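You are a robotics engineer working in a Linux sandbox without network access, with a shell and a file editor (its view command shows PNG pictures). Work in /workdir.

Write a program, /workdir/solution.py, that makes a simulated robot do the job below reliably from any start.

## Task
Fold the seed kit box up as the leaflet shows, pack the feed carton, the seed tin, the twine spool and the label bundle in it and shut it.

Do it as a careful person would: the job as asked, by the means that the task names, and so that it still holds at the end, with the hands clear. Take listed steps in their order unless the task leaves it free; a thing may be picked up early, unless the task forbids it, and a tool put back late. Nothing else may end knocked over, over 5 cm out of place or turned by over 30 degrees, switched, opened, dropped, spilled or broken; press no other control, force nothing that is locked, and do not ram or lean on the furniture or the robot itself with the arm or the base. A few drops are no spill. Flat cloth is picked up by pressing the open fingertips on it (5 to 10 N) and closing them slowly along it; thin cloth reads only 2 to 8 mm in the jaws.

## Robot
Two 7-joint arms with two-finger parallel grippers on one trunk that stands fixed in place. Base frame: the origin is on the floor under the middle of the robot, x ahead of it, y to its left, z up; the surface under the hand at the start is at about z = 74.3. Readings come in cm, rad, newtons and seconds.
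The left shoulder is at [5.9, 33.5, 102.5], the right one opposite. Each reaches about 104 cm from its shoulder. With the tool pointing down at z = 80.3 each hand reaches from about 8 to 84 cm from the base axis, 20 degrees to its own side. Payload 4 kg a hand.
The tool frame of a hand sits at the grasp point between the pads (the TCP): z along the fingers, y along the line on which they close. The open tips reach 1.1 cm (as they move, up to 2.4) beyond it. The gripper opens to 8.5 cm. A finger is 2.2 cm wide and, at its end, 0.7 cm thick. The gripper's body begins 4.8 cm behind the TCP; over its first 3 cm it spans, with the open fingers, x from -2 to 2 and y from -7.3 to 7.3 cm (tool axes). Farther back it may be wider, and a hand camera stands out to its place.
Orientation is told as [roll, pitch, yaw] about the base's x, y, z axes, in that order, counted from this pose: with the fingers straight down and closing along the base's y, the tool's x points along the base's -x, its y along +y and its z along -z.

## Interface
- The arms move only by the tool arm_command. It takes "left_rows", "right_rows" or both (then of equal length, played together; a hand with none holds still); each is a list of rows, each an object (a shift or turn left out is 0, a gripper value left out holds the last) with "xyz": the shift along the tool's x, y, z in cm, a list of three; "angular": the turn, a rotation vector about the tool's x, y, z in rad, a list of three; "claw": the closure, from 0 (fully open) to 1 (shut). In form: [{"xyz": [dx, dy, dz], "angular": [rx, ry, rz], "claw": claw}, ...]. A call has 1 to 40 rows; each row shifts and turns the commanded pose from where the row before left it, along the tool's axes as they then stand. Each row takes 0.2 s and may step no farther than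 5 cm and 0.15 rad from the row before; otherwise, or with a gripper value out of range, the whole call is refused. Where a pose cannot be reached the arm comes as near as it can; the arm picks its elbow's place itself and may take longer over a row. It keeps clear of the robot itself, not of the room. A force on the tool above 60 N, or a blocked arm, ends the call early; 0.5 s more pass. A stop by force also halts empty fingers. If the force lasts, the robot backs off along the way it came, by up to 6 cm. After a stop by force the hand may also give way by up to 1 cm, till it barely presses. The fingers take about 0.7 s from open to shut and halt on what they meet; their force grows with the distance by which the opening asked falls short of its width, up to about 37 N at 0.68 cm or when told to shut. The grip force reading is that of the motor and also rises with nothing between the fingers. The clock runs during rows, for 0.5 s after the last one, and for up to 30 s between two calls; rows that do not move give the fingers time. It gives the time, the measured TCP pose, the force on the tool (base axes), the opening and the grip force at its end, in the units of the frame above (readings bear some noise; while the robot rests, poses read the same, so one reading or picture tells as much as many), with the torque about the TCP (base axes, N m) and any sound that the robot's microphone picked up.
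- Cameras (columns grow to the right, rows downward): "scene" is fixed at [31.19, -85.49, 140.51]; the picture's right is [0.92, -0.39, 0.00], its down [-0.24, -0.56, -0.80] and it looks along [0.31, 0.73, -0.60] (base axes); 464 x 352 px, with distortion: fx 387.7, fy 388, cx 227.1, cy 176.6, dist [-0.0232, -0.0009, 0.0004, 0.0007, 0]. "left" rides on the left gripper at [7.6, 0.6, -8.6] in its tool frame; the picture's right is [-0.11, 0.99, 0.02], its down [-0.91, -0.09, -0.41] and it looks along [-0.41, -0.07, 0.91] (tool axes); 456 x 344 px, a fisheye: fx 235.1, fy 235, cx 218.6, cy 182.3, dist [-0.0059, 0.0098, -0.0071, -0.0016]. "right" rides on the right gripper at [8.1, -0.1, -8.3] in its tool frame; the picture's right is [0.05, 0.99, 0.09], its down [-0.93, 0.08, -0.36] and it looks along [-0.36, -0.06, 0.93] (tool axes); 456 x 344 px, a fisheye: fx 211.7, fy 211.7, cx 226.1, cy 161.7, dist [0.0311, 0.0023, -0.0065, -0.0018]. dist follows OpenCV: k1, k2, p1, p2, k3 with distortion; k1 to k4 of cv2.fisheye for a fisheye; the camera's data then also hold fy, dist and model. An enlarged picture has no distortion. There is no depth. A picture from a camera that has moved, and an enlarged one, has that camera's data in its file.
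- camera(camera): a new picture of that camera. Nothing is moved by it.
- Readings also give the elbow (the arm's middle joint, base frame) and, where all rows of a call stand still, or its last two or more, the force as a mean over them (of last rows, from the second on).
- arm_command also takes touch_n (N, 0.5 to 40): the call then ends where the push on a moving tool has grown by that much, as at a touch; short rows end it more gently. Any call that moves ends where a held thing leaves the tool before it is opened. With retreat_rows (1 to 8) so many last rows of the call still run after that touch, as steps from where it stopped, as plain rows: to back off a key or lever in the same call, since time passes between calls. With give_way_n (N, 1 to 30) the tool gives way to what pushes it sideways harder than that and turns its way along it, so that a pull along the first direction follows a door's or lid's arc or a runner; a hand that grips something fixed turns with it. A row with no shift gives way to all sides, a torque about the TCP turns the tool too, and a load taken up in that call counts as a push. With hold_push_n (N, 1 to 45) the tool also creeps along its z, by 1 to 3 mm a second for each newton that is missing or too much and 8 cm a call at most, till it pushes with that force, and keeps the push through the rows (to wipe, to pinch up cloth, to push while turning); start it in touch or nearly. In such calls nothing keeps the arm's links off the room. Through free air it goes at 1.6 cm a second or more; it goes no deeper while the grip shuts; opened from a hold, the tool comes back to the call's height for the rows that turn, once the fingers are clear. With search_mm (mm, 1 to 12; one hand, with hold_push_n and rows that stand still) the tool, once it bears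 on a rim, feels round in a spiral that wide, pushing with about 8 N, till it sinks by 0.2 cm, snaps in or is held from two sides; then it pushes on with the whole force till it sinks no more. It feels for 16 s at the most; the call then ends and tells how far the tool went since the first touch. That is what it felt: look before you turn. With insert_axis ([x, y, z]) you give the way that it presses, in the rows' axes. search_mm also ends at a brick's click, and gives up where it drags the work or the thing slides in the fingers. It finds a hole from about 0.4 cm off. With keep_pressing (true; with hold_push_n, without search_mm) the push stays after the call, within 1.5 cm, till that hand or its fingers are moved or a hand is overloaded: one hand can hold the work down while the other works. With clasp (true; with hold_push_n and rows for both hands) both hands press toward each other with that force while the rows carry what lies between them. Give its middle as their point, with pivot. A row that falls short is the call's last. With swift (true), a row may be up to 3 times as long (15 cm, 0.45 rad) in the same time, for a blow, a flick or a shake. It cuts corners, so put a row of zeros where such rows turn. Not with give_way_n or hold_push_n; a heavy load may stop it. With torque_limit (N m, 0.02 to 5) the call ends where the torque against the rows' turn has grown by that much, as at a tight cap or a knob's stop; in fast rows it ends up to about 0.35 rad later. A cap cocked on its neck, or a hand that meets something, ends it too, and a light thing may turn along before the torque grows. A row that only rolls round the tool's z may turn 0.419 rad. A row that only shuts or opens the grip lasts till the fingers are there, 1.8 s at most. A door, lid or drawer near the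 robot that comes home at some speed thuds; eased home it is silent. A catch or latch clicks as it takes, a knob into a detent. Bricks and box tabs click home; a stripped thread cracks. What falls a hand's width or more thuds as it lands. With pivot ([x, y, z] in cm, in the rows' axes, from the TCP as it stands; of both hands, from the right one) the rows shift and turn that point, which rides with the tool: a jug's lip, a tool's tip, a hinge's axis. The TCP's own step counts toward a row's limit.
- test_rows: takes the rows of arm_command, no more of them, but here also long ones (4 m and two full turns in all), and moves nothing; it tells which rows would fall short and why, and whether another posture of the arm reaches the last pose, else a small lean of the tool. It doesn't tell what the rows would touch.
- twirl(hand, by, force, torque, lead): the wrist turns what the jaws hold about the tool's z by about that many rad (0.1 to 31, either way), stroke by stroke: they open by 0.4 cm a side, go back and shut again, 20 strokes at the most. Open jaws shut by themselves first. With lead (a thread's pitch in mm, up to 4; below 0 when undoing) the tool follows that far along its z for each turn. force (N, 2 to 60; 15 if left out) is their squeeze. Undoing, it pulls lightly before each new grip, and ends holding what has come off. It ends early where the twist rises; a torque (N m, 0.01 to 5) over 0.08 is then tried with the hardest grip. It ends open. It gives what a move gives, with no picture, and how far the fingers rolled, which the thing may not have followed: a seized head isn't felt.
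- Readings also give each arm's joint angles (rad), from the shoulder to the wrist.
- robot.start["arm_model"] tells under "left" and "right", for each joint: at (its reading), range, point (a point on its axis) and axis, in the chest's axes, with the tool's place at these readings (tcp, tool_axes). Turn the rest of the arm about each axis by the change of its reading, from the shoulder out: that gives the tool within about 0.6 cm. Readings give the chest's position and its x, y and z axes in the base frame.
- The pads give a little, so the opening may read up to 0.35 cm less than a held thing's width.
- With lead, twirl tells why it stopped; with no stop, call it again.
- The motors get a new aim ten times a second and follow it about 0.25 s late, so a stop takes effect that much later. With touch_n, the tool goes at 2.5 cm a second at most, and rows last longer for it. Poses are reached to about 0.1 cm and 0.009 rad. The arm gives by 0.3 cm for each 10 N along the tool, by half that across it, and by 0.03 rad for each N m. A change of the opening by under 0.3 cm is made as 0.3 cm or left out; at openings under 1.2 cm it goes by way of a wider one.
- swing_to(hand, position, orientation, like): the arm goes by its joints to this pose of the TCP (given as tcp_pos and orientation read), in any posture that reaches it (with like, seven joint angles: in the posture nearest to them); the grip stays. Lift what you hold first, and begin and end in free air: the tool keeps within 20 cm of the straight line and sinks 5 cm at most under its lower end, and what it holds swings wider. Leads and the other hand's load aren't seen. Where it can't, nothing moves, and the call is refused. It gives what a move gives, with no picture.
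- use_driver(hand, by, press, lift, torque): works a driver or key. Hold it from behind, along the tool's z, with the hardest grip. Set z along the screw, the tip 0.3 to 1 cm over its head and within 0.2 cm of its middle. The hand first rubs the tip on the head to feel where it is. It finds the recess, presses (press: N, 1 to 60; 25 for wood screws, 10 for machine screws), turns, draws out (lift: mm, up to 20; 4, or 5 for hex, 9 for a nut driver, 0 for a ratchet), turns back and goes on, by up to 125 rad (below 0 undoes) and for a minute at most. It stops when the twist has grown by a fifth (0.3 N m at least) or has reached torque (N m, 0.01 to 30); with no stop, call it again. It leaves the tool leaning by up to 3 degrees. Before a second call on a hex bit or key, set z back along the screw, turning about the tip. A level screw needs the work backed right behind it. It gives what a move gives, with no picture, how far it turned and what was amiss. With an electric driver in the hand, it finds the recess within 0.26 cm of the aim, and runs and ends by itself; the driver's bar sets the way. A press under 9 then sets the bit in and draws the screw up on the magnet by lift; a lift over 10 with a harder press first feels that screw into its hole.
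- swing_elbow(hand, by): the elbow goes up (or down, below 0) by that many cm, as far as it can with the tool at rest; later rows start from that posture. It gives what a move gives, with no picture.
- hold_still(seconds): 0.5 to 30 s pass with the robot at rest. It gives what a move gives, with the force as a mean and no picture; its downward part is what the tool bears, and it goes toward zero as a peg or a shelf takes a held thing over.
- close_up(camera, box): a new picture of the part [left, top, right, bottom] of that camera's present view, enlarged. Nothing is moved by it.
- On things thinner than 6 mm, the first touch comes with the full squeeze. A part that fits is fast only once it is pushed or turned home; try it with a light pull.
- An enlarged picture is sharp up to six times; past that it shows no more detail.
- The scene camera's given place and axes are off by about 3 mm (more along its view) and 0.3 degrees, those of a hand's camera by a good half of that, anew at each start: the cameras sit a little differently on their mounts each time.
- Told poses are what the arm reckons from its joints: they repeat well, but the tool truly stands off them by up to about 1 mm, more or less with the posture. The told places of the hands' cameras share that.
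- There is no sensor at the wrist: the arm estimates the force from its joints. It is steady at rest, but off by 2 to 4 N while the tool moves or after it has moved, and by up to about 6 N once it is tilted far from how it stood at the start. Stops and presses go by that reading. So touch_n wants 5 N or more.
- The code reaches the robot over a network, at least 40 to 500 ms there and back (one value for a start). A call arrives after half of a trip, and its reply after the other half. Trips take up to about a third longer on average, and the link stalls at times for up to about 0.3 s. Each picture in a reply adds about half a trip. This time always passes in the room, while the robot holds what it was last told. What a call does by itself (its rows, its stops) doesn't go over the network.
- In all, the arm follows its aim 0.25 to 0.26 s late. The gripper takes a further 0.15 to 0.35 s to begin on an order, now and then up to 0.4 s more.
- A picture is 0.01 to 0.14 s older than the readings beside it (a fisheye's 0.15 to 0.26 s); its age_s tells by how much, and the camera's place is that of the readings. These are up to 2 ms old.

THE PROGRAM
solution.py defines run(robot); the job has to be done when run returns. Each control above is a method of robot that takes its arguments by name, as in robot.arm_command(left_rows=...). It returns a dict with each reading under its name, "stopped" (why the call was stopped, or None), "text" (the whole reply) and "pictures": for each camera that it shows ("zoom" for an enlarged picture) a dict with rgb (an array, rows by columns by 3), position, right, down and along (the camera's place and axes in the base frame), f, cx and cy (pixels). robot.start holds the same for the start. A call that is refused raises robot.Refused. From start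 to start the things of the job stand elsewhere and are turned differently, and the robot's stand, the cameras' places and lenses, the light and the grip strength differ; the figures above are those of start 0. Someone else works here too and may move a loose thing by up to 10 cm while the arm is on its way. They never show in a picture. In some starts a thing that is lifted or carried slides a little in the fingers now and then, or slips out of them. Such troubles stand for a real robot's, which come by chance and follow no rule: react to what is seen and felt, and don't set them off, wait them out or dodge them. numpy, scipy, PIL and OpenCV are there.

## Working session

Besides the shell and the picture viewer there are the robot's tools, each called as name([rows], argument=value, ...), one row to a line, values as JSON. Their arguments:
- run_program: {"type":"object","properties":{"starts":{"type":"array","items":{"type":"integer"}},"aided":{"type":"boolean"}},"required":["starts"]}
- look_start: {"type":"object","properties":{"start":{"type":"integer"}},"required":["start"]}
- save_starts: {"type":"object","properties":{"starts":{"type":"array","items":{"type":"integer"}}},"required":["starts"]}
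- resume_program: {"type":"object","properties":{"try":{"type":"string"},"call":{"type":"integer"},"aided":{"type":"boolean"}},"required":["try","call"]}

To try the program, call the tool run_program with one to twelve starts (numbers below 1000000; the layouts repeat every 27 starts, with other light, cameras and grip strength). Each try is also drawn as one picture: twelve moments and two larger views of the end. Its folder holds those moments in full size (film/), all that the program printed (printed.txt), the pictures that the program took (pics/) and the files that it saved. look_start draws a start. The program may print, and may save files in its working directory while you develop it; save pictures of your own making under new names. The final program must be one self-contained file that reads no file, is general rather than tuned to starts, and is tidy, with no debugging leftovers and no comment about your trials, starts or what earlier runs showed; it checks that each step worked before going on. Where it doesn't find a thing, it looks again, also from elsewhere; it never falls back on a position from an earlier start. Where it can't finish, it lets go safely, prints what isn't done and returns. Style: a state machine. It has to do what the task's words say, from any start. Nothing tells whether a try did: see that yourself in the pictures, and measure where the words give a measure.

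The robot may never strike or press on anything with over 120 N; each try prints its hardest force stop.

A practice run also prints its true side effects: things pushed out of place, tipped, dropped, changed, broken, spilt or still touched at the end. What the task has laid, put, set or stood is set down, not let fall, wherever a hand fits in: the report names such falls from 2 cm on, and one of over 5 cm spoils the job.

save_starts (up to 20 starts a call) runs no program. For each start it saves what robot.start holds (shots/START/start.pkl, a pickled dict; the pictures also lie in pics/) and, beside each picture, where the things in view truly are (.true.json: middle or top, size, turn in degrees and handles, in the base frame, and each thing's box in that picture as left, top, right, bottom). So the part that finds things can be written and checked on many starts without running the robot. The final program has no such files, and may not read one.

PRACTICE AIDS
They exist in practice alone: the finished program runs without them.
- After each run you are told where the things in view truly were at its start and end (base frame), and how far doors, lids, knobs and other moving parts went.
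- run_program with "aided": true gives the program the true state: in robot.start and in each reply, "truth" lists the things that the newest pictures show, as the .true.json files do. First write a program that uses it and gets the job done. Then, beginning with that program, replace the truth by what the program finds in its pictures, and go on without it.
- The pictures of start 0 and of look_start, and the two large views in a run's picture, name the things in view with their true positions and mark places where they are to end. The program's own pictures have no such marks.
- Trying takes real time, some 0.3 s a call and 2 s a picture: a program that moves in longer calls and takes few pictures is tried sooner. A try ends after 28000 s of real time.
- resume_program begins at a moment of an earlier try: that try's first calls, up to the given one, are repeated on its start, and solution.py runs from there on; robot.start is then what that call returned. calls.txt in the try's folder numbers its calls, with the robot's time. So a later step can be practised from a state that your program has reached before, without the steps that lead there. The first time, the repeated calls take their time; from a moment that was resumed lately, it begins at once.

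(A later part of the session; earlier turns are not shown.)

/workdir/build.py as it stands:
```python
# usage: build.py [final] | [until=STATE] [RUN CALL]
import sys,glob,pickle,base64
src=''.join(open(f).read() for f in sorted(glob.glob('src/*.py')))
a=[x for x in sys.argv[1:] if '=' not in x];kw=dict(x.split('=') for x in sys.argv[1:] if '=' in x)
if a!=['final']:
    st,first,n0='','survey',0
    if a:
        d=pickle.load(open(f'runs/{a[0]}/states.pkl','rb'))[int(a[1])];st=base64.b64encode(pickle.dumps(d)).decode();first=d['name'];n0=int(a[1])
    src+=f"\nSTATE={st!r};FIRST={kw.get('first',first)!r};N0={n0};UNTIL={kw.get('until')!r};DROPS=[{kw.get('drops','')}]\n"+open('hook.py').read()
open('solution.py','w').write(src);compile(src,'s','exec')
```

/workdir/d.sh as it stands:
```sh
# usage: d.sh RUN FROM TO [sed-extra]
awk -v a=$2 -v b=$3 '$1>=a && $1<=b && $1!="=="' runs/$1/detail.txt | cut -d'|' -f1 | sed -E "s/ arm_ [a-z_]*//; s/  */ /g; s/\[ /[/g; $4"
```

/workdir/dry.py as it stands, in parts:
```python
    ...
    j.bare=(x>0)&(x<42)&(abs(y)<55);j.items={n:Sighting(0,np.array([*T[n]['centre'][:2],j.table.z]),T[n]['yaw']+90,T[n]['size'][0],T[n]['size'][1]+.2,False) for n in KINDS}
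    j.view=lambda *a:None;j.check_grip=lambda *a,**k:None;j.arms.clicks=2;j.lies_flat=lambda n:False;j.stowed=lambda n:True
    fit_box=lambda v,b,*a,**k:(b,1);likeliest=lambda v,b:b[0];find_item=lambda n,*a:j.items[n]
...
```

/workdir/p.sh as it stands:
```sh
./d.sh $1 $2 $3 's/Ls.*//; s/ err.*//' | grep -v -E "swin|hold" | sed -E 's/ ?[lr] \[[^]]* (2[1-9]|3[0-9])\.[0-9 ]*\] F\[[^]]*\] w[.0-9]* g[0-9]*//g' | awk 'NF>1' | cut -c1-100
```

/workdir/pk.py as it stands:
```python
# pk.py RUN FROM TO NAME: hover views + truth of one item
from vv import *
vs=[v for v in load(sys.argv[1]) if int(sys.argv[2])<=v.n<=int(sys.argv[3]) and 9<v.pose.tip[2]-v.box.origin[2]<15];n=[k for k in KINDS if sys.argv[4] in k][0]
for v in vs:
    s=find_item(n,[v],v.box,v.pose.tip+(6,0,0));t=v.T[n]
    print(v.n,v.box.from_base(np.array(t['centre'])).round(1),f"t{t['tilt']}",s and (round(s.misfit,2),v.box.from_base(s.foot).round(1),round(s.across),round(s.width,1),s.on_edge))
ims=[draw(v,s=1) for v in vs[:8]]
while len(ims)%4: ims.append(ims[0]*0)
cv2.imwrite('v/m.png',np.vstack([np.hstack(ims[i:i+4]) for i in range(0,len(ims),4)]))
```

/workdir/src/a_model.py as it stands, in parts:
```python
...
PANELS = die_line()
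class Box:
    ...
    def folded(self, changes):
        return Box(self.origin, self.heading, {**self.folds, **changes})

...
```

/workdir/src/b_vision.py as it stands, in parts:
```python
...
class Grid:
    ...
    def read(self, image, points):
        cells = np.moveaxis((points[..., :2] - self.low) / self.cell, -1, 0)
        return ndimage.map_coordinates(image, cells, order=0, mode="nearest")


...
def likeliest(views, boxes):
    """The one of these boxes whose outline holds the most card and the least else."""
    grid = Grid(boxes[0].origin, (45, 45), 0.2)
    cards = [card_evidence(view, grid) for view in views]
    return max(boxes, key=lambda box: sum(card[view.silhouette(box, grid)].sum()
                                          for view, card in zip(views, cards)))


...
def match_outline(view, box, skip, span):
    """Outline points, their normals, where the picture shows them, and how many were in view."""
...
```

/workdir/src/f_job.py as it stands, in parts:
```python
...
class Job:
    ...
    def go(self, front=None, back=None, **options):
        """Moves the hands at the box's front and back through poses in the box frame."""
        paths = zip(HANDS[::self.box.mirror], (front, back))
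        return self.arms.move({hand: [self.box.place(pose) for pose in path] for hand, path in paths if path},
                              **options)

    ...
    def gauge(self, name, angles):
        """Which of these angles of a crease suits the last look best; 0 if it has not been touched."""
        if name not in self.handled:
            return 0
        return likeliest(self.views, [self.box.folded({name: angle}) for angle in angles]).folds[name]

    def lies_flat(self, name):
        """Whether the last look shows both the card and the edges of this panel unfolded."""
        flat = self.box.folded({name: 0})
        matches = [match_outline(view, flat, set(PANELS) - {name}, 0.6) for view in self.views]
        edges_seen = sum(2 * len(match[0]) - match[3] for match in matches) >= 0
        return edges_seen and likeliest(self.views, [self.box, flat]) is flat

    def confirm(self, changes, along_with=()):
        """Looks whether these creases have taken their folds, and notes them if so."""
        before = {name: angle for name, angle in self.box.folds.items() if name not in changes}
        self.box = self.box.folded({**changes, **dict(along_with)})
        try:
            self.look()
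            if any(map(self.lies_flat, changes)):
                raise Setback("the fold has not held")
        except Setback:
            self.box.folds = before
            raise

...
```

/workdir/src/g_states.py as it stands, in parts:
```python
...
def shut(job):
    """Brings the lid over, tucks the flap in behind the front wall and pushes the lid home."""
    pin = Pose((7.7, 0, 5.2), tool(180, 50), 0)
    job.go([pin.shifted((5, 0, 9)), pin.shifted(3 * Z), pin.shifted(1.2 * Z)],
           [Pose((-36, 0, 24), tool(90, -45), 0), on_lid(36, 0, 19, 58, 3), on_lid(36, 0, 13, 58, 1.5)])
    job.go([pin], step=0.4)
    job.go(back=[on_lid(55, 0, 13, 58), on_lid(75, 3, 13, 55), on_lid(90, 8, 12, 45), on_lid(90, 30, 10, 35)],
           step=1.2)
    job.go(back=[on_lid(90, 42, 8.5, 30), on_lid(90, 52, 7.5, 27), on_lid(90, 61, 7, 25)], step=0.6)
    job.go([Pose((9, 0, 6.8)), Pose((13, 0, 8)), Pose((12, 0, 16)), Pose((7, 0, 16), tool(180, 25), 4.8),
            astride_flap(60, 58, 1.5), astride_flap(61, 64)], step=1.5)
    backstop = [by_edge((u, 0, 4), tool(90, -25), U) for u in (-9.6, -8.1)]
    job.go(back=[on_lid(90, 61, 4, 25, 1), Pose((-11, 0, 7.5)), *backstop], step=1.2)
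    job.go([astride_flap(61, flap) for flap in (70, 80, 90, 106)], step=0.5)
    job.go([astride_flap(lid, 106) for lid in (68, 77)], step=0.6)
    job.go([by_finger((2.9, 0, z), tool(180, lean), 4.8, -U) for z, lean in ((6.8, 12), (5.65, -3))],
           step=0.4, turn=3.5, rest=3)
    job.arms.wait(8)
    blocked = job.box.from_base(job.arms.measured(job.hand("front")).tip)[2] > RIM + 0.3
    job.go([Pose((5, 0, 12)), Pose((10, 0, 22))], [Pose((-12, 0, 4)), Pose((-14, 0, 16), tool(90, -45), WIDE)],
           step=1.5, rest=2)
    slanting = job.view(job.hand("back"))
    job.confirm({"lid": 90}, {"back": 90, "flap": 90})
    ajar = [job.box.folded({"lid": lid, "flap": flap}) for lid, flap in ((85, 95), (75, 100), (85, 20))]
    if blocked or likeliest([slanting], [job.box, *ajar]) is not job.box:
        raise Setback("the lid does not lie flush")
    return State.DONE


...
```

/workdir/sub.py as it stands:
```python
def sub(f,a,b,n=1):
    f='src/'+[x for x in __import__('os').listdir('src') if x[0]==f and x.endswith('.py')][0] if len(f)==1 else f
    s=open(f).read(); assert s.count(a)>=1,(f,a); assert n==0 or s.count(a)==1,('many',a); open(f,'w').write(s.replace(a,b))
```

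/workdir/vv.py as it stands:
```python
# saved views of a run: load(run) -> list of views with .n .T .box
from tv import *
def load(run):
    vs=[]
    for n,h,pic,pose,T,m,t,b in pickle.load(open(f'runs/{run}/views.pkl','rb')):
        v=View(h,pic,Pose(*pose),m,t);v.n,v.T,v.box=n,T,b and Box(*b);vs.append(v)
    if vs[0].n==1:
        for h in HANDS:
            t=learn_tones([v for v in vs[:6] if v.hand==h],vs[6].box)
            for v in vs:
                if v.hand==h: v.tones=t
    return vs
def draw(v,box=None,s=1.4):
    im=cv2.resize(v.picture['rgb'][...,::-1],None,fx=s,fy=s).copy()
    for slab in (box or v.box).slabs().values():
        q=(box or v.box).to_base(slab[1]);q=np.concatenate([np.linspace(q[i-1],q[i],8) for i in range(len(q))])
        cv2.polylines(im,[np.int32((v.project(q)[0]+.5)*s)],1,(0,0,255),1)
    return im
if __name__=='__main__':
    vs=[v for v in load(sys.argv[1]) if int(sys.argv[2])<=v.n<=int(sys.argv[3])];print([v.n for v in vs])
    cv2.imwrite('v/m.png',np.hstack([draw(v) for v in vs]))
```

View /workdir/v/m.png

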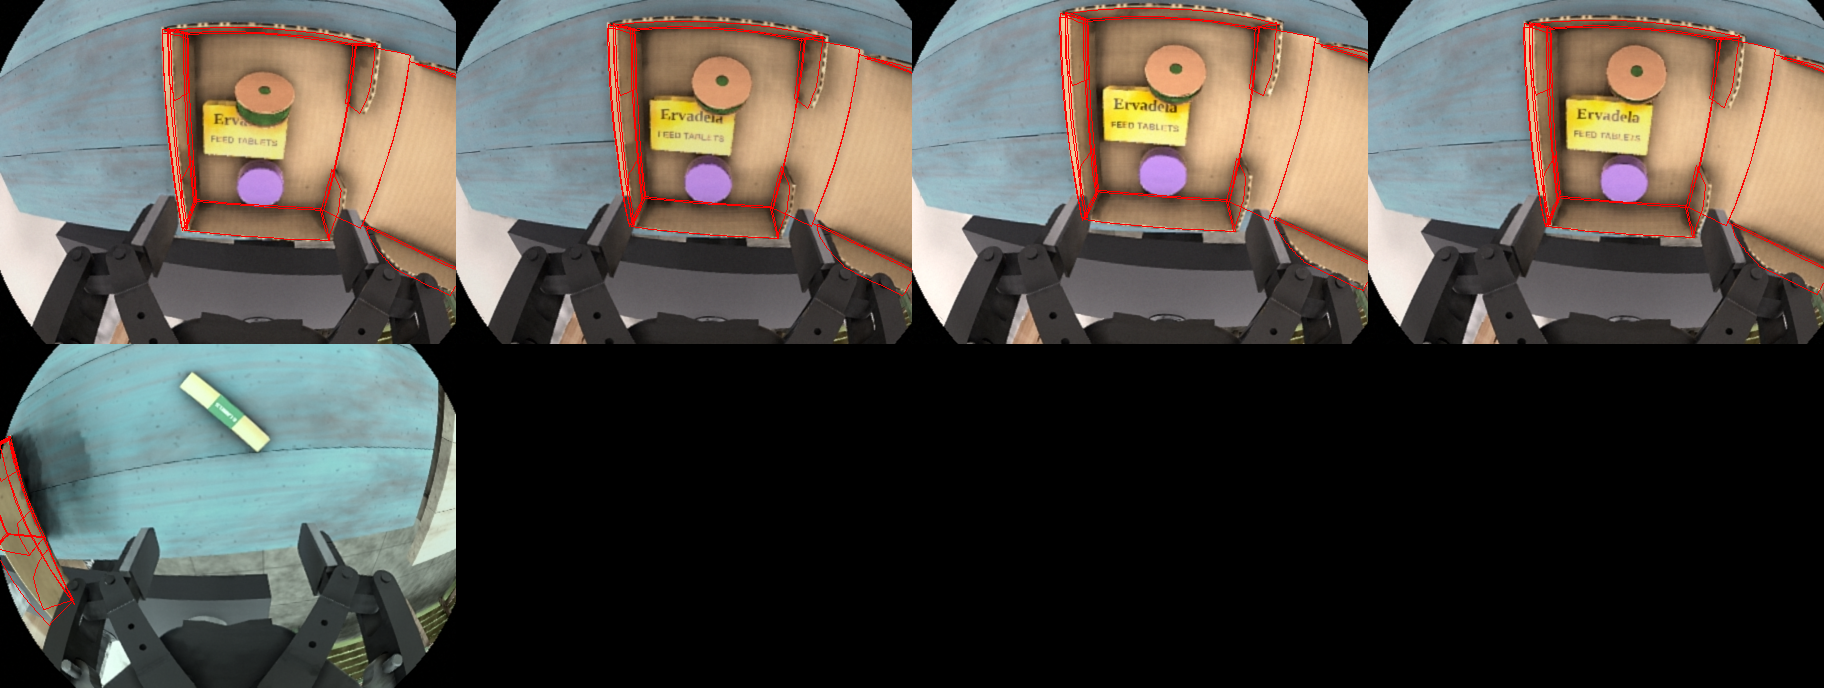

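```bash
cd /workdir && python3 - <<'E'
from sub import sub
sub('f','''        """Which of these angles of a crease suits the last look best; 0 if it has not been touched."""
        if name not in self.handled:
            return 0
        return likeliest(self.views, [self.box.folded({name: angle}) for angle in angles]).folds[name]

    def lies_flat(self, name):
        """Whether the last look shows both the card and the edges of this panel unfolded."""
        flat = self.box.folded({name: 0})
        matches = [match_outline(view, flat, set(PANELS) - {name}, 0.6) for view in self.views]
        edges_seen = sum(2 * len(match[0]) - match[3] for match in matches) >= 0
        return edges_seen and likeliest(self.views, [self.box, flat]) is flat
''','''        """Which of these angles of a crease suits the last look best; 0 if card and edges show it flat."""
        if name not in self.handled:
            return 0
        flat, bent = self.box.folded({name: 0}), [self.box.folded({name: angle}) for angle in angles]
        matches = [match_outline(view, flat, set(PANELS) - {name}, 0.6) for view in self.views]
        edges_seen = sum(2 * len(match[0]) - match[3] for match in matches) >= 0
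        return likeliest(self.views, bent + [flat] if edges_seen else bent).folds[name]
''')
sub('f','''            if any(map(self.lies_flat, changes)):''','''            if not all(self.gauge(name, [angle]) for name, angle in changes.items()):''')
sub('g','''    job.go([pin], step=0.4)
''','''    job.go([pin], step=0.4)
    job.handled.add("lid")
''')
s=open('dry.py').read().replace("j.lies_flat=lambda n:False","j.gauge=lambda n,a:a[0]*(n in j.handled)");open('dry.py','w').write(s)
E
python3 dry.py 0; ./d.sh 052_start32 181 193 's/Lbe.. Rbe..//; s/err.*t[0-9]* L/L/';  for r in runs/051* runs/052*; do grep -E "roll_front_wall:(1149|1132) " $r/detail.txt | sed -E 's/.* (w[0-9.]+ g[0-9]+) r .* (w[0-9.]+ g[0-9]+) err.* Rbe[0-9]* /\1 \2 /; s/[BLR|].*//' ; done | tr '\n' ';'
```

```text
0 seed [57. 21.]>[64. 24.] |
181:1141 l [18.6 -3.1 1.5] F[3 1 0] w0.0 g13 r [-2.1 9.6 3. ] F[-7 3 12] w0.32 g18 Ls84 Rs91 Lfe82 Rfe83  F12 T7 I6 Rw1 
182:1142 l [4.4 -3.1 9.4] F[6 1 1] w0.0 g13 r [-2. 9.4 3. ] F[-4 1 11] w0.32 g18 Ls83 Rs90 Lfe93 Rfe90  F91 T31 I13 Rw1 
183:1142 l [3.8 -3. 3. ] F[-2 0 6] w0.0 g18 r [-2. 9.4 3. ] F[-3 1 10] w0.32 g18 Ls90 Rs90 Lfe92 Rfe90  F90 T98 I39 Rw1 
184:1143 l [3.8 -3. 2.9] F[-1 0 6] w0.0 g19 r [-2. 9.4 3. ] F[-1 0 1] w2.5 g0 Ls90 Rs90 Lfe90 Rfe90  F90 T98 I39 Rw1 
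185:1143 l [3.8 -3. 2.9] F[-1 0 5] w0.0 g19 r [-5. 9.9 10.6] F[-1 0 1] w2.5 g0 Ls90 Rs90 Lfe90 Rfe90  F90 T98 I39 Rw1 
186:1144 l [3.8 -3.1 2.9] F[-1 0 5] w0.0 g18 r [6.5 5.6 3.6] F[-1 2 2] w4.99 g0 Ls90 Rs90 Lfe90 Rfe90  F90 T97 I38 Rw1 
187:1144 l [3.8 -3.1 2.9] F[-1 -1 4] w0.0 g19 r [6.4 4.8 2.4] F[-2 1 1] w4.99 g0 Ls90 Rs90 Lfe90 Rfe90  F90 T98 I38 Rw1 
188:1146 l [4.1 -3.1 2.7] F[0 -1 1] w0.0 g18 r [7.6 4.7 2.6] F[-4 0 4] w2.08 g23 Ls89 Rs89 Lfe90 Rfe90  F89 T92 I70 Rw1 
189:1148 l [6.9 -5. 1.2] F[0 0 1] w4.61 g0 r [7.7 4.7 2.6] F[-2 0 4] w1.95 g23 Ls89 Rs89 Lfe90 Rfe90  F90 T86 I77 Rw1 
190:1149 l [7.5 -5.1 1.3] F[2 -1 1] w0.93 g23 r [7.6 4.7 2.6] F[-3 1 6] w0.93 g23 Ls88 Rs88 Lfe90 Rfe90  F90 T71 I109 Rw1 
191:1151 l [7.4 -5.1 1.3] F[-1 -1 1] w3.04 g0 r [7.7 4.7 2.6] F[-2 0 3] w0.96 g23 Ls88 Rs88 Lfe90 Rfe90  F90 T72 I108 Rw1 
192:1151 l [7.4 -7.2 9. ] F[0 0 0] w3.04 g0 r [7.7 4.7 2.6] F[-1 -1 4] w0.96 g23 Ls88 Rs88 Lfe90 Rfe90  F90 T72 I108 Rw1 
193:1152 l [7.4 -7.2 9. ] F[0 0 1] w3.04 g0 r [7.7 4.7 2.6] F[-1 0 0] w3.04 g0 Ls88 Rs88 Lfe90 Rfe90  F90 T75 I104 Rw1 
w0.91 g34 w0.91 g34 F90 T71 I109 ;w0.93 g40 w0.93 g40 F90 T72 I108 ;w0.92 g44 w0.92 g39 F90 T72 I108 ;w0.92 g42 w0.92 g32 F90 T72 I109 ;w0.91 g36 w0.91 g19 F90 T72 I108 ;w0.93 g32 w0.93 g32 F90 T72 I108 ;w0.93 g32 w0.93 g30 F90 T71 I109 ;w0.92 g42 w0.92 g27 F90 T72 I108 ;w0.91 g37 w0.91 g37 F90 T72 I108 ;w0.29 g18 w0.32 g18 ;w0.93 g23 w0.93 g23 F90 T71 I109 ;w0.29 g33 w0.32 g33 ;w0.94 g38 w0.94 g36 F90 T71 I109 ;w0.93 g40 w0.93 g40 F90 T72 I109 ;w0.93 g38 w0.93 g39 F90 T72 I109 ;w0.92 g42 w0.92 g42 F90 T72 I109 ;w0.93 g34 w0.93 g33 F90 T72 I109 ;w0.92 g37 w0.92 g17 F90 T71 I109 ;w0.92 g44 w0.92 g44 F90 T73 I107 ;
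```

```bash
cd /workdir && python3 build.py && wc -l solution.py src/*.py
```

```text
  1475 solution.py
   136 src/a_model.py
   234 src/b_vision.py
    80 src/c_items.py
   147 src/d_arms.py
    99 src/e_poses.py
   308 src/f_job.py
   378 src/g_states.py
  2857 total
```

```bash
cd /workdir && cat src/a_model.py src/b_vision.py
```

```text
"""Folds the seed kit box as its leaflet shows, packs it and shuts it.

Lengths are in cm and angles in degrees.  The box frame has its origin on the table under the
middle of the base: u points to the roll-over front wall, v to the robot's side and z up.
"""
import re
from collections import Counter, namedtuple
from contextlib import suppress
from enum import Enum

import cv2
import numpy as np
from scipy import ndimage
from scipy.optimize import least_squares
from scipy.spatial.transform import Rotation

U, V, Z = np.eye(3)
HANDS = ("left", "right")
TABLE_HEIGHT = 74                     # roughly; the survey measures it


def sin(angle):
    return np.sin(np.radians(angle))


def cos(angle):
    return np.cos(np.radians(angle))


def wrap(angle):
    return (angle + 180) % 360 - 180


def bearing(vector):
    return np.degrees(np.arctan2(vector[1], vector[0]))


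def spin(axis, angle):
    return Rotation.from_rotvec(np.radians(angle) * axis).as_matrix()


def ray(angle):
    """The direction that rises from +u by this angle."""
    return cos(angle) * U + sin(angle) * Z


class Setback(Exception):
    """A step did not work out."""


class Slip(Setback):
    """A thing has left the fingers."""


# ---------------------------------------------------------------------------- the box

HALF = 0.135                          # half the card's thickness
BASE_U, BASE_V = 8.16, 9.65           # the creases round the base
EAR_U, WING_V = 7.83, 9.21            # the creases of the ears and of the wings
WALL, WALL_TOP, LID = 5.3, 0.69, 15.28
RIM = WALL + 2 * HALF


def band(u0, u1, v0, v1):
    return [(u0, -v0), (u1, -v1), (u1, v1), (u0, v0)]


def die_line():
    """For each panel: its parent, the way it points when flat, its crease and its outline."""
    panels = {
        "base": (None, U, 0, band(-BASE_U, BASE_U, BASE_V, BASE_V)),
        "front": ("base", U, BASE_U, band(BASE_U, 13.46, 9.7, 9.7)),
        "top": ("front", U, 13.46, band(13.46, 14.15, 9.4, 9.4)),
        "inner": ("top", U, 14.15, band(14.15, 19.2, 9.35, 9.05)),
        "back": ("base", -U, BASE_U, band(-BASE_U, -13.47, 9.7, 9.7)),
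        "lid": ("back", -U, 13.47, band(-13.47, -28.75, WING_V, WING_V)),
        "flap": ("lid", -U, 28.75, band(-28.75, -33.2, 8.75, 7.55)),
    }
    side = np.array([(-EAR_U, BASE_V), (EAR_U, BASE_V), (EAR_U, 14.97), (-EAR_U, 14.97)])
    ear = np.array([(EAR_U, 9.95), (13.75, 9.95), (13.75, 13.8), (11.8, 14.8), (EAR_U, 14.8)])
    wing = np.array([(14.1, WING_V), (14.25, 10), (14.9, 11), (16.1, 12.1), (17.5, 12.95),
                     (19, 13.7), (26.3, 13.7), (28.05, WING_V)])
    for s in (-1, 1):
        panels["side", s] = ("base", s * V, BASE_V, side * (1, s))
        panels["front ear", s] = (("side", s), U, EAR_U, ear * (1, s))
        panels["back ear", s] = (("side", s), -U, EAR_U, ear * (-1, s))
        panels["wing", s] = ("lid", s * V, WING_V, wing * (-1, s))
    return panels


PANELS = die_line()


class Box:
    """Where the box is and how far its creases are folded."""

    def __init__(self, origin, heading, folds):
        self.origin, self.heading, self.folds = np.array(origin, float), heading, folds
        self.mirror = 1 if sin(heading) > 0 else -1
        self.axes = spin(Z, heading) * (1, self.mirror, 1)

    def moved(self, x, y, heading):
        return Box((x, y, self.origin[2]), heading, self.folds)

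    def to_base(self, points):
        return self.origin + np.asarray(points, float) @ self.axes.T

    def from_base(self, points):
        return (points - self.origin) @ self.axes

    def place(self, pose):
        """A pose of the box frame in the base frame."""
        return pose._replace(tip=None if pose.tip is None else self.to_base(pose.tip),
                             axes=None if pose.axes is None else self.axes @ pose.axes * (1, self.mirror, 1))

    def folded(self, changes):
        return Box(self.origin, self.heading, {**self.folds, **changes})

    def gap_to(self, other):
        """The farthest that a corner of the base lies from its place in the other box."""
        corners = np.pad(PANELS["base"][3], ((0, 0), (0, 1)))
        return np.linalg.norm(self.to_base(corners) - other.to_base(corners), axis=1).max()

    def slabs(self):
        """The corners of both faces of each panel, in the box frame."""
        frames, slabs = {None: (np.eye(3), np.zeros(3))}, {}
        for name, (parent, way, crease, outline) in PANELS.items():
            turn = spin(np.cross(way, Z), self.folds.get(name, 0))
            pivot = crease * way + HALF * Z
            axes, shift = frames[parent]
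            axes, shift = frames[name] = axes @ turn, shift + axes @ (pivot - turn @ pivot)
            faces = np.array([[(u, v, z) for u, v in outline] for z in (0, 2 * HALF)])
            slabs[name] = faces @ axes.T + shift
        return slabs


# ---------------------------------------------------------------------------- seeing

class Grid:
    """A level raster in the base frame; rows run along x and columns along y."""

    def __init__(self, middle, reach, cell):
        self.z, self.cell = middle[2], cell
        self.low = np.asarray(middle[:2]) - reach
        ticks = [self.low[i] + np.arange(0, 2 * reach[i] + cell / 2, cell) for i in (0, 1)]
        x, y = np.meshgrid(*ticks, indexing="ij")
        self.points = np.dstack([x, y, np.full_like(x, self.z)])

    def fill(self, shapes):
        """The cells inside the convex hull of any of these sets of points."""
        mask = np.zeros(self.points.shape[:2], np.uint8)
        for points in shapes:
            cells = (points[..., :2].reshape(-1, 2) - self.low) / self.cell
            hull = cv2.convexHull(np.round(cells[:, ::-1] * 16).astype(np.int32))
            cv2.fillConvexPoly(mask, hull, 1, shift=4)
        return mask > 0

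    def distance(self, mask):
        """How far each cell is from the mask."""
        free = (~mask).astype(np.uint8)
        return cv2.distanceTransform(free, cv2.DIST_L2, 5) * self.cell

    def read(self, image, points):
        cells = np.moveaxis((points[..., :2] - self.low) / self.cell, -1, 0)
        return ndimage.map_coordinates(image, cells, order=0, mode="nearest")


def table_grid(z, cell):
    return Grid((58, 0, z), (42, 72), cell)


class View:
    """A picture from a hand's fisheye camera, with the hand's own fingers left out."""

    def __init__(self, hand, picture, pose, mount, tones):
        self.hand, self.picture, self.pose, self.tones = hand, picture, pose, tones
        self.remount(mount)
        red, green, blue = np.moveaxis(np.log(picture["rgb"].astype(np.float32) + 6), -1, 0)
        fading = np.interp(picture["rgb"][..., 1], (160, 255), (1, 0.6)).astype(np.float32)   # of highlights
        self.colours = np.dstack([(red - blue) / fading, green - (red + blue) / 2, green])
        hidden = np.zeros(red.shape, np.uint8)
        pad = pose.gap / 2
        parts = [(1.3, (pad - 0.2, pad + 1.5), (-4.9, 0.2)), (2.1, (pad - 0.2, pad + 4), (-6.4, -3.9)),
                 (2.3, (0, 7.6), (-9.4, -6.4))]
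        for side in (-1, 1):
            for half, ys, zs in parts:
                corners = np.array([(x, side * y, z) for x in (-half, half) for y in ys for z in zs])
                pixels = self.project(pose.tip + corners @ pose.axes.T)[0]
                cv2.fillConvexPoly(hidden, cv2.convexHull(pixels.astype(np.int32)), 1)
        self.colours[hidden > 0] = np.nan

    def remount(self, mount):
        """Corrects the camera's told place by a shift and a turn in the tool's axes."""
        turn = Rotation.from_rotvec(self.pose.axes @ mount[3:], degrees=True)
        self.eye = self.picture["position"] + self.pose.axes @ mount[:3]
        self.frame = turn.apply([self.picture[key] for key in ("right", "down", "along")])

    def project(self, points):
        """Pixels of points in the base frame, and their angles off the optical axis in rad."""
        cam = self.picture
        x, y, z = ((points - self.eye) @ axis for axis in self.frame)
        radius = np.hypot(x, y) + 1e-9
        angle = np.arctan2(radius, z)
        scale = angle * np.polyval([*cam["dist"][::-1], 1], angle ** 2) / radius
        return np.stack([cam["f"] * x * scale + cam["cx"], cam["fy"] * y * scale + cam["cy"]], -1) - 0.5, angle

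    def raw(self, points):
        """Warmth, greenness and brightness at an array of points; nan where they are unseen."""
        pixels, angle = self.project(points)
        pixels[angle > 0.98] = -9
        return cv2.remap(self.colours, pixels.astype(np.float32), None, cv2.INTER_LINEAR,
                         borderValue=(np.nan,) * 3)

    def sample(self, points):
        """As raw, but warmth runs from 0 on the table to 1 on the card, and neither is green."""
        table, card = self.tones
        warm, green, light = np.moveaxis(self.raw(points) - table, -1, 0)
        warm = warm / (card[0] - table[0])
        return warm, green - np.clip(warm, 0, 1) * (card[1] - table[1]), light

    def cast(self, points, z):
        """Where the lines of sight through these points meet the level z."""
        drop = np.maximum(self.eye[2] - points[..., 2:], 1)
        return self.eye + (points - self.eye) * (self.eye[2] - z) / drop

    def silhouette(self, box, grid):
        return grid.fill(self.cast(box.to_base(slab), grid.z) for slab in box.slabs().values())


def learn_tones(views, box=None):
    """The colours of table and card as one camera sees them; with no box, the two commonest ones."""
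    grid = Grid((56, 0, box.origin[2] if box else TABLE_HEIGHT), (20, 40), 0.5)
    colours = np.array([view.raw(grid.points) for view in views])
    cold, warm = np.nanpercentile(colours[..., 0], [8, 92])
    third = (warm - cold) / 3
    table, card = colours[..., 0] < cold + third, colours[..., 0] > warm - third
    if box:
        card = np.array([view.silhouette(box, grid) for view in views])
    tones = np.median(colours[table], axis=0), np.nanmedian(colours[card], axis=0)
    for view in views:
        view.tones = tones
    return tones


def card_evidence(view, grid):
    """1 where the view shows card, -1 where it shows something else and 0 where it shows nothing."""
    return np.nan_to_num(np.clip(5 * (view.sample(grid.points)[0] - 0.77), -1, 1))


def likeliest(views, boxes):
    """The one of these boxes whose outline holds the most card and the least else."""
    grid = Grid(boxes[0].origin, (45, 45), 0.2)
    cards = [card_evidence(view, grid) for view in views]
    return max(boxes, key=lambda box: sum(card[view.silhouette(box, grid)].sum()
                                          for view, card in zip(views, cards)))


def search_box(views, guess, headings, reach):
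    """The rough place within reach of the guess where the box's outline suits the pictures best."""
    inner = Grid(guess.origin, (39, 39), 0.5)
    outer = Grid(guess.origin, (39 + reach, 39 + reach), 0.5)
    cards = [card_evidence(view, outer) for view in views]
    best, found = -np.inf, guess
    for heading in headings:
        box = guess.moved(*guess.origin[:2], heading)
        score = 0
        for view, card in zip(views, cards):
            mask = view.silhouette(box, inner)
            pattern = 2.0 * mask - (inner.distance(mask) < 3)
            score = score + cv2.matchTemplate(np.float32(card), np.float32(pattern), cv2.TM_CCORR)
        if score.max() > best:
            shift = np.array(np.unravel_index(score.argmax(), score.shape)) * outer.cell - reach
            best, found = score.max(), box.moved(*(box.origin[:2] + shift), heading)
    return found


def outline_points(view, box, skip):
    """Points of the box that lie on its outline in this view, and the outward normals there."""
    grid = Grid(box.origin, (50, 50), 0.25)
    clear = grid.distance(view.silhouette(box, grid))
    points, normals = [np.zeros((0, 3))], [np.zeros((0, 3))]
    for name, slab in box.slabs().items():
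        if name in skip:
            continue
        seen = view.cast(box.to_base(slab), grid.z)
        for i in range(slab.shape[1]):
            along = seen[1, i] - seen[1, i - 1]
            count = int(np.linalg.norm(along) / 0.7)
            if count == 0:
                continue
            share = (np.arange(count)[:, None] + 0.5) / count
            for normal in np.outer((-1, 1), np.cross(along, Z)) / np.linalg.norm(along):
                face = slab[np.argmax(seen[:, i] @ normal)]
                edge = face[i - 1] + share * (face[i] - face[i - 1])
                free = grid.read(clear, view.cast(box.to_base(edge), grid.z) + 1.2 * normal) > 0.9
                points.append(edge[free])
                normals.append(np.tile(normal, (free.sum(), 1)))
    return np.concatenate(points), np.concatenate(normals)


def match_outline(view, box, skip, span):
    """Outline points, their normals, where the picture shows them, and how many were in view."""
    points, normals = outline_points(view, box, skip)
    offsets = np.arange(-span - 0.3, span + 0.31, 0.05)
    lines = view.cast(box.to_base(points), box.origin[2])[:, None] + offsets[:, None] * normals[:, None]
    warm = view.sample(lines)[0]
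    visible = np.isfinite(warm).all(axis=1)
    warm = np.clip(np.nan_to_num(warm), 0, 1.1)
    fall = -ndimage.gaussian_filter1d(warm, 3, axis=1, order=1)
    rows, at = np.arange(len(points)), fall[:, 6:-6].argmax(axis=1) + 6
    inside, outside = warm[rows, at - 6], warm[rows, at + 6]
    good = visible & (inside > 0.65) & (inside - outside > 0.25)
    return points[good], normals[good], lines[rows, at][good], visible.sum()


def fit_box(views, box, skip=(), free_height=False):
    """Fits the outline to the pictures; gives the box and the share of the outline that agrees."""
    def placed(x):
        return Box((x[0], x[1], x[3] if free_height else box.origin[2]), x[2], box.folds)

    def misses(x):
        trial = placed(x)
        return np.concatenate([
            ((view.cast(trial.to_base(points), box.origin[2]) - seen) * normals).sum(axis=1)
            for view, (points, normals, seen, _) in zip(views, matches)])

    for span in (1.5, 1.0, 0.6, 0.6):
        matches = [match_outline(view, box, skip, span) for view in views]
        if sum(len(match[0]) for match in matches) < 20:
            return box, 0.0
        fit = least_squares(misses, [*box.origin[:2], box.heading, box.origin[2]],
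                            loss="cauchy", f_scale=span / 4)
        box = placed(fit.x)
    return box, (np.abs(fit.fun) < 0.35).sum() / sum(match[3] for match in matches)


def find_table_edge(views, box):
    """The table's near edge as the line x = edge[0] * y + edge[1]."""
    grid = Grid((38, 0, box.origin[2]), (20, 50), 0.2)
    steps = 0
    for view in views:
        warm = np.clip(view.sample(grid.points)[0], -0.1, 0.6)
        warm[grid.distance(view.silhouette(box, grid)) < 1] = np.nan
        for width in (1.5, 6):
            steps = steps - width * np.nan_to_num(ndimage.gaussian_filter1d(warm, width, 0, 1, truncate=2))
    ys, xs = grid.points[0, :, 1], np.arange(22, 54, 0.1)
    slopes = np.arange(-0.2, 0.2, 0.004)
    scores = [grid.read(steps, np.dstack(np.broadcast_arrays(xs[:, None] + slope * ys, ys))).sum(axis=1)
              for slope in slopes]
    i, j = np.unravel_index(np.argmax(scores), np.shape(scores))
    return np.array([slopes[i], xs[j]])


def calibrate(views, box):
    """How each camera sits off its told place, such that all views agree on the flat blank."""
    def misses(x):
        trial = box.moved(*x[:3])
        gaps = [x[3:] / 0.2 * 0.25]
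        for view, (points, normals, seen, _), (eye, frame) in zip(views, matches, told):
            view.remount(x[3:].reshape(2, 6)[HANDS.index(view.hand)])
            seen = view.cast(view.eye + (seen - eye) @ frame.T @ view.frame, box.origin[2])
            gaps.append(((view.cast(trial.to_base(points), box.origin[2]) - seen) * normals).sum(axis=1))
        return np.concatenate(gaps)

    matches = [match_outline(view, fit_box([view], box)[0], (), 0.6) for view in views]
    told = [(view.eye, view.frame) for view in views]
    x = least_squares(misses, [*box.origin[:2], box.heading, *np.zeros(12)], loss="cauchy", f_scale=0.2).x
    misses(x)
    return dict(zip(HANDS, x[3:].reshape(2, 6)))
```

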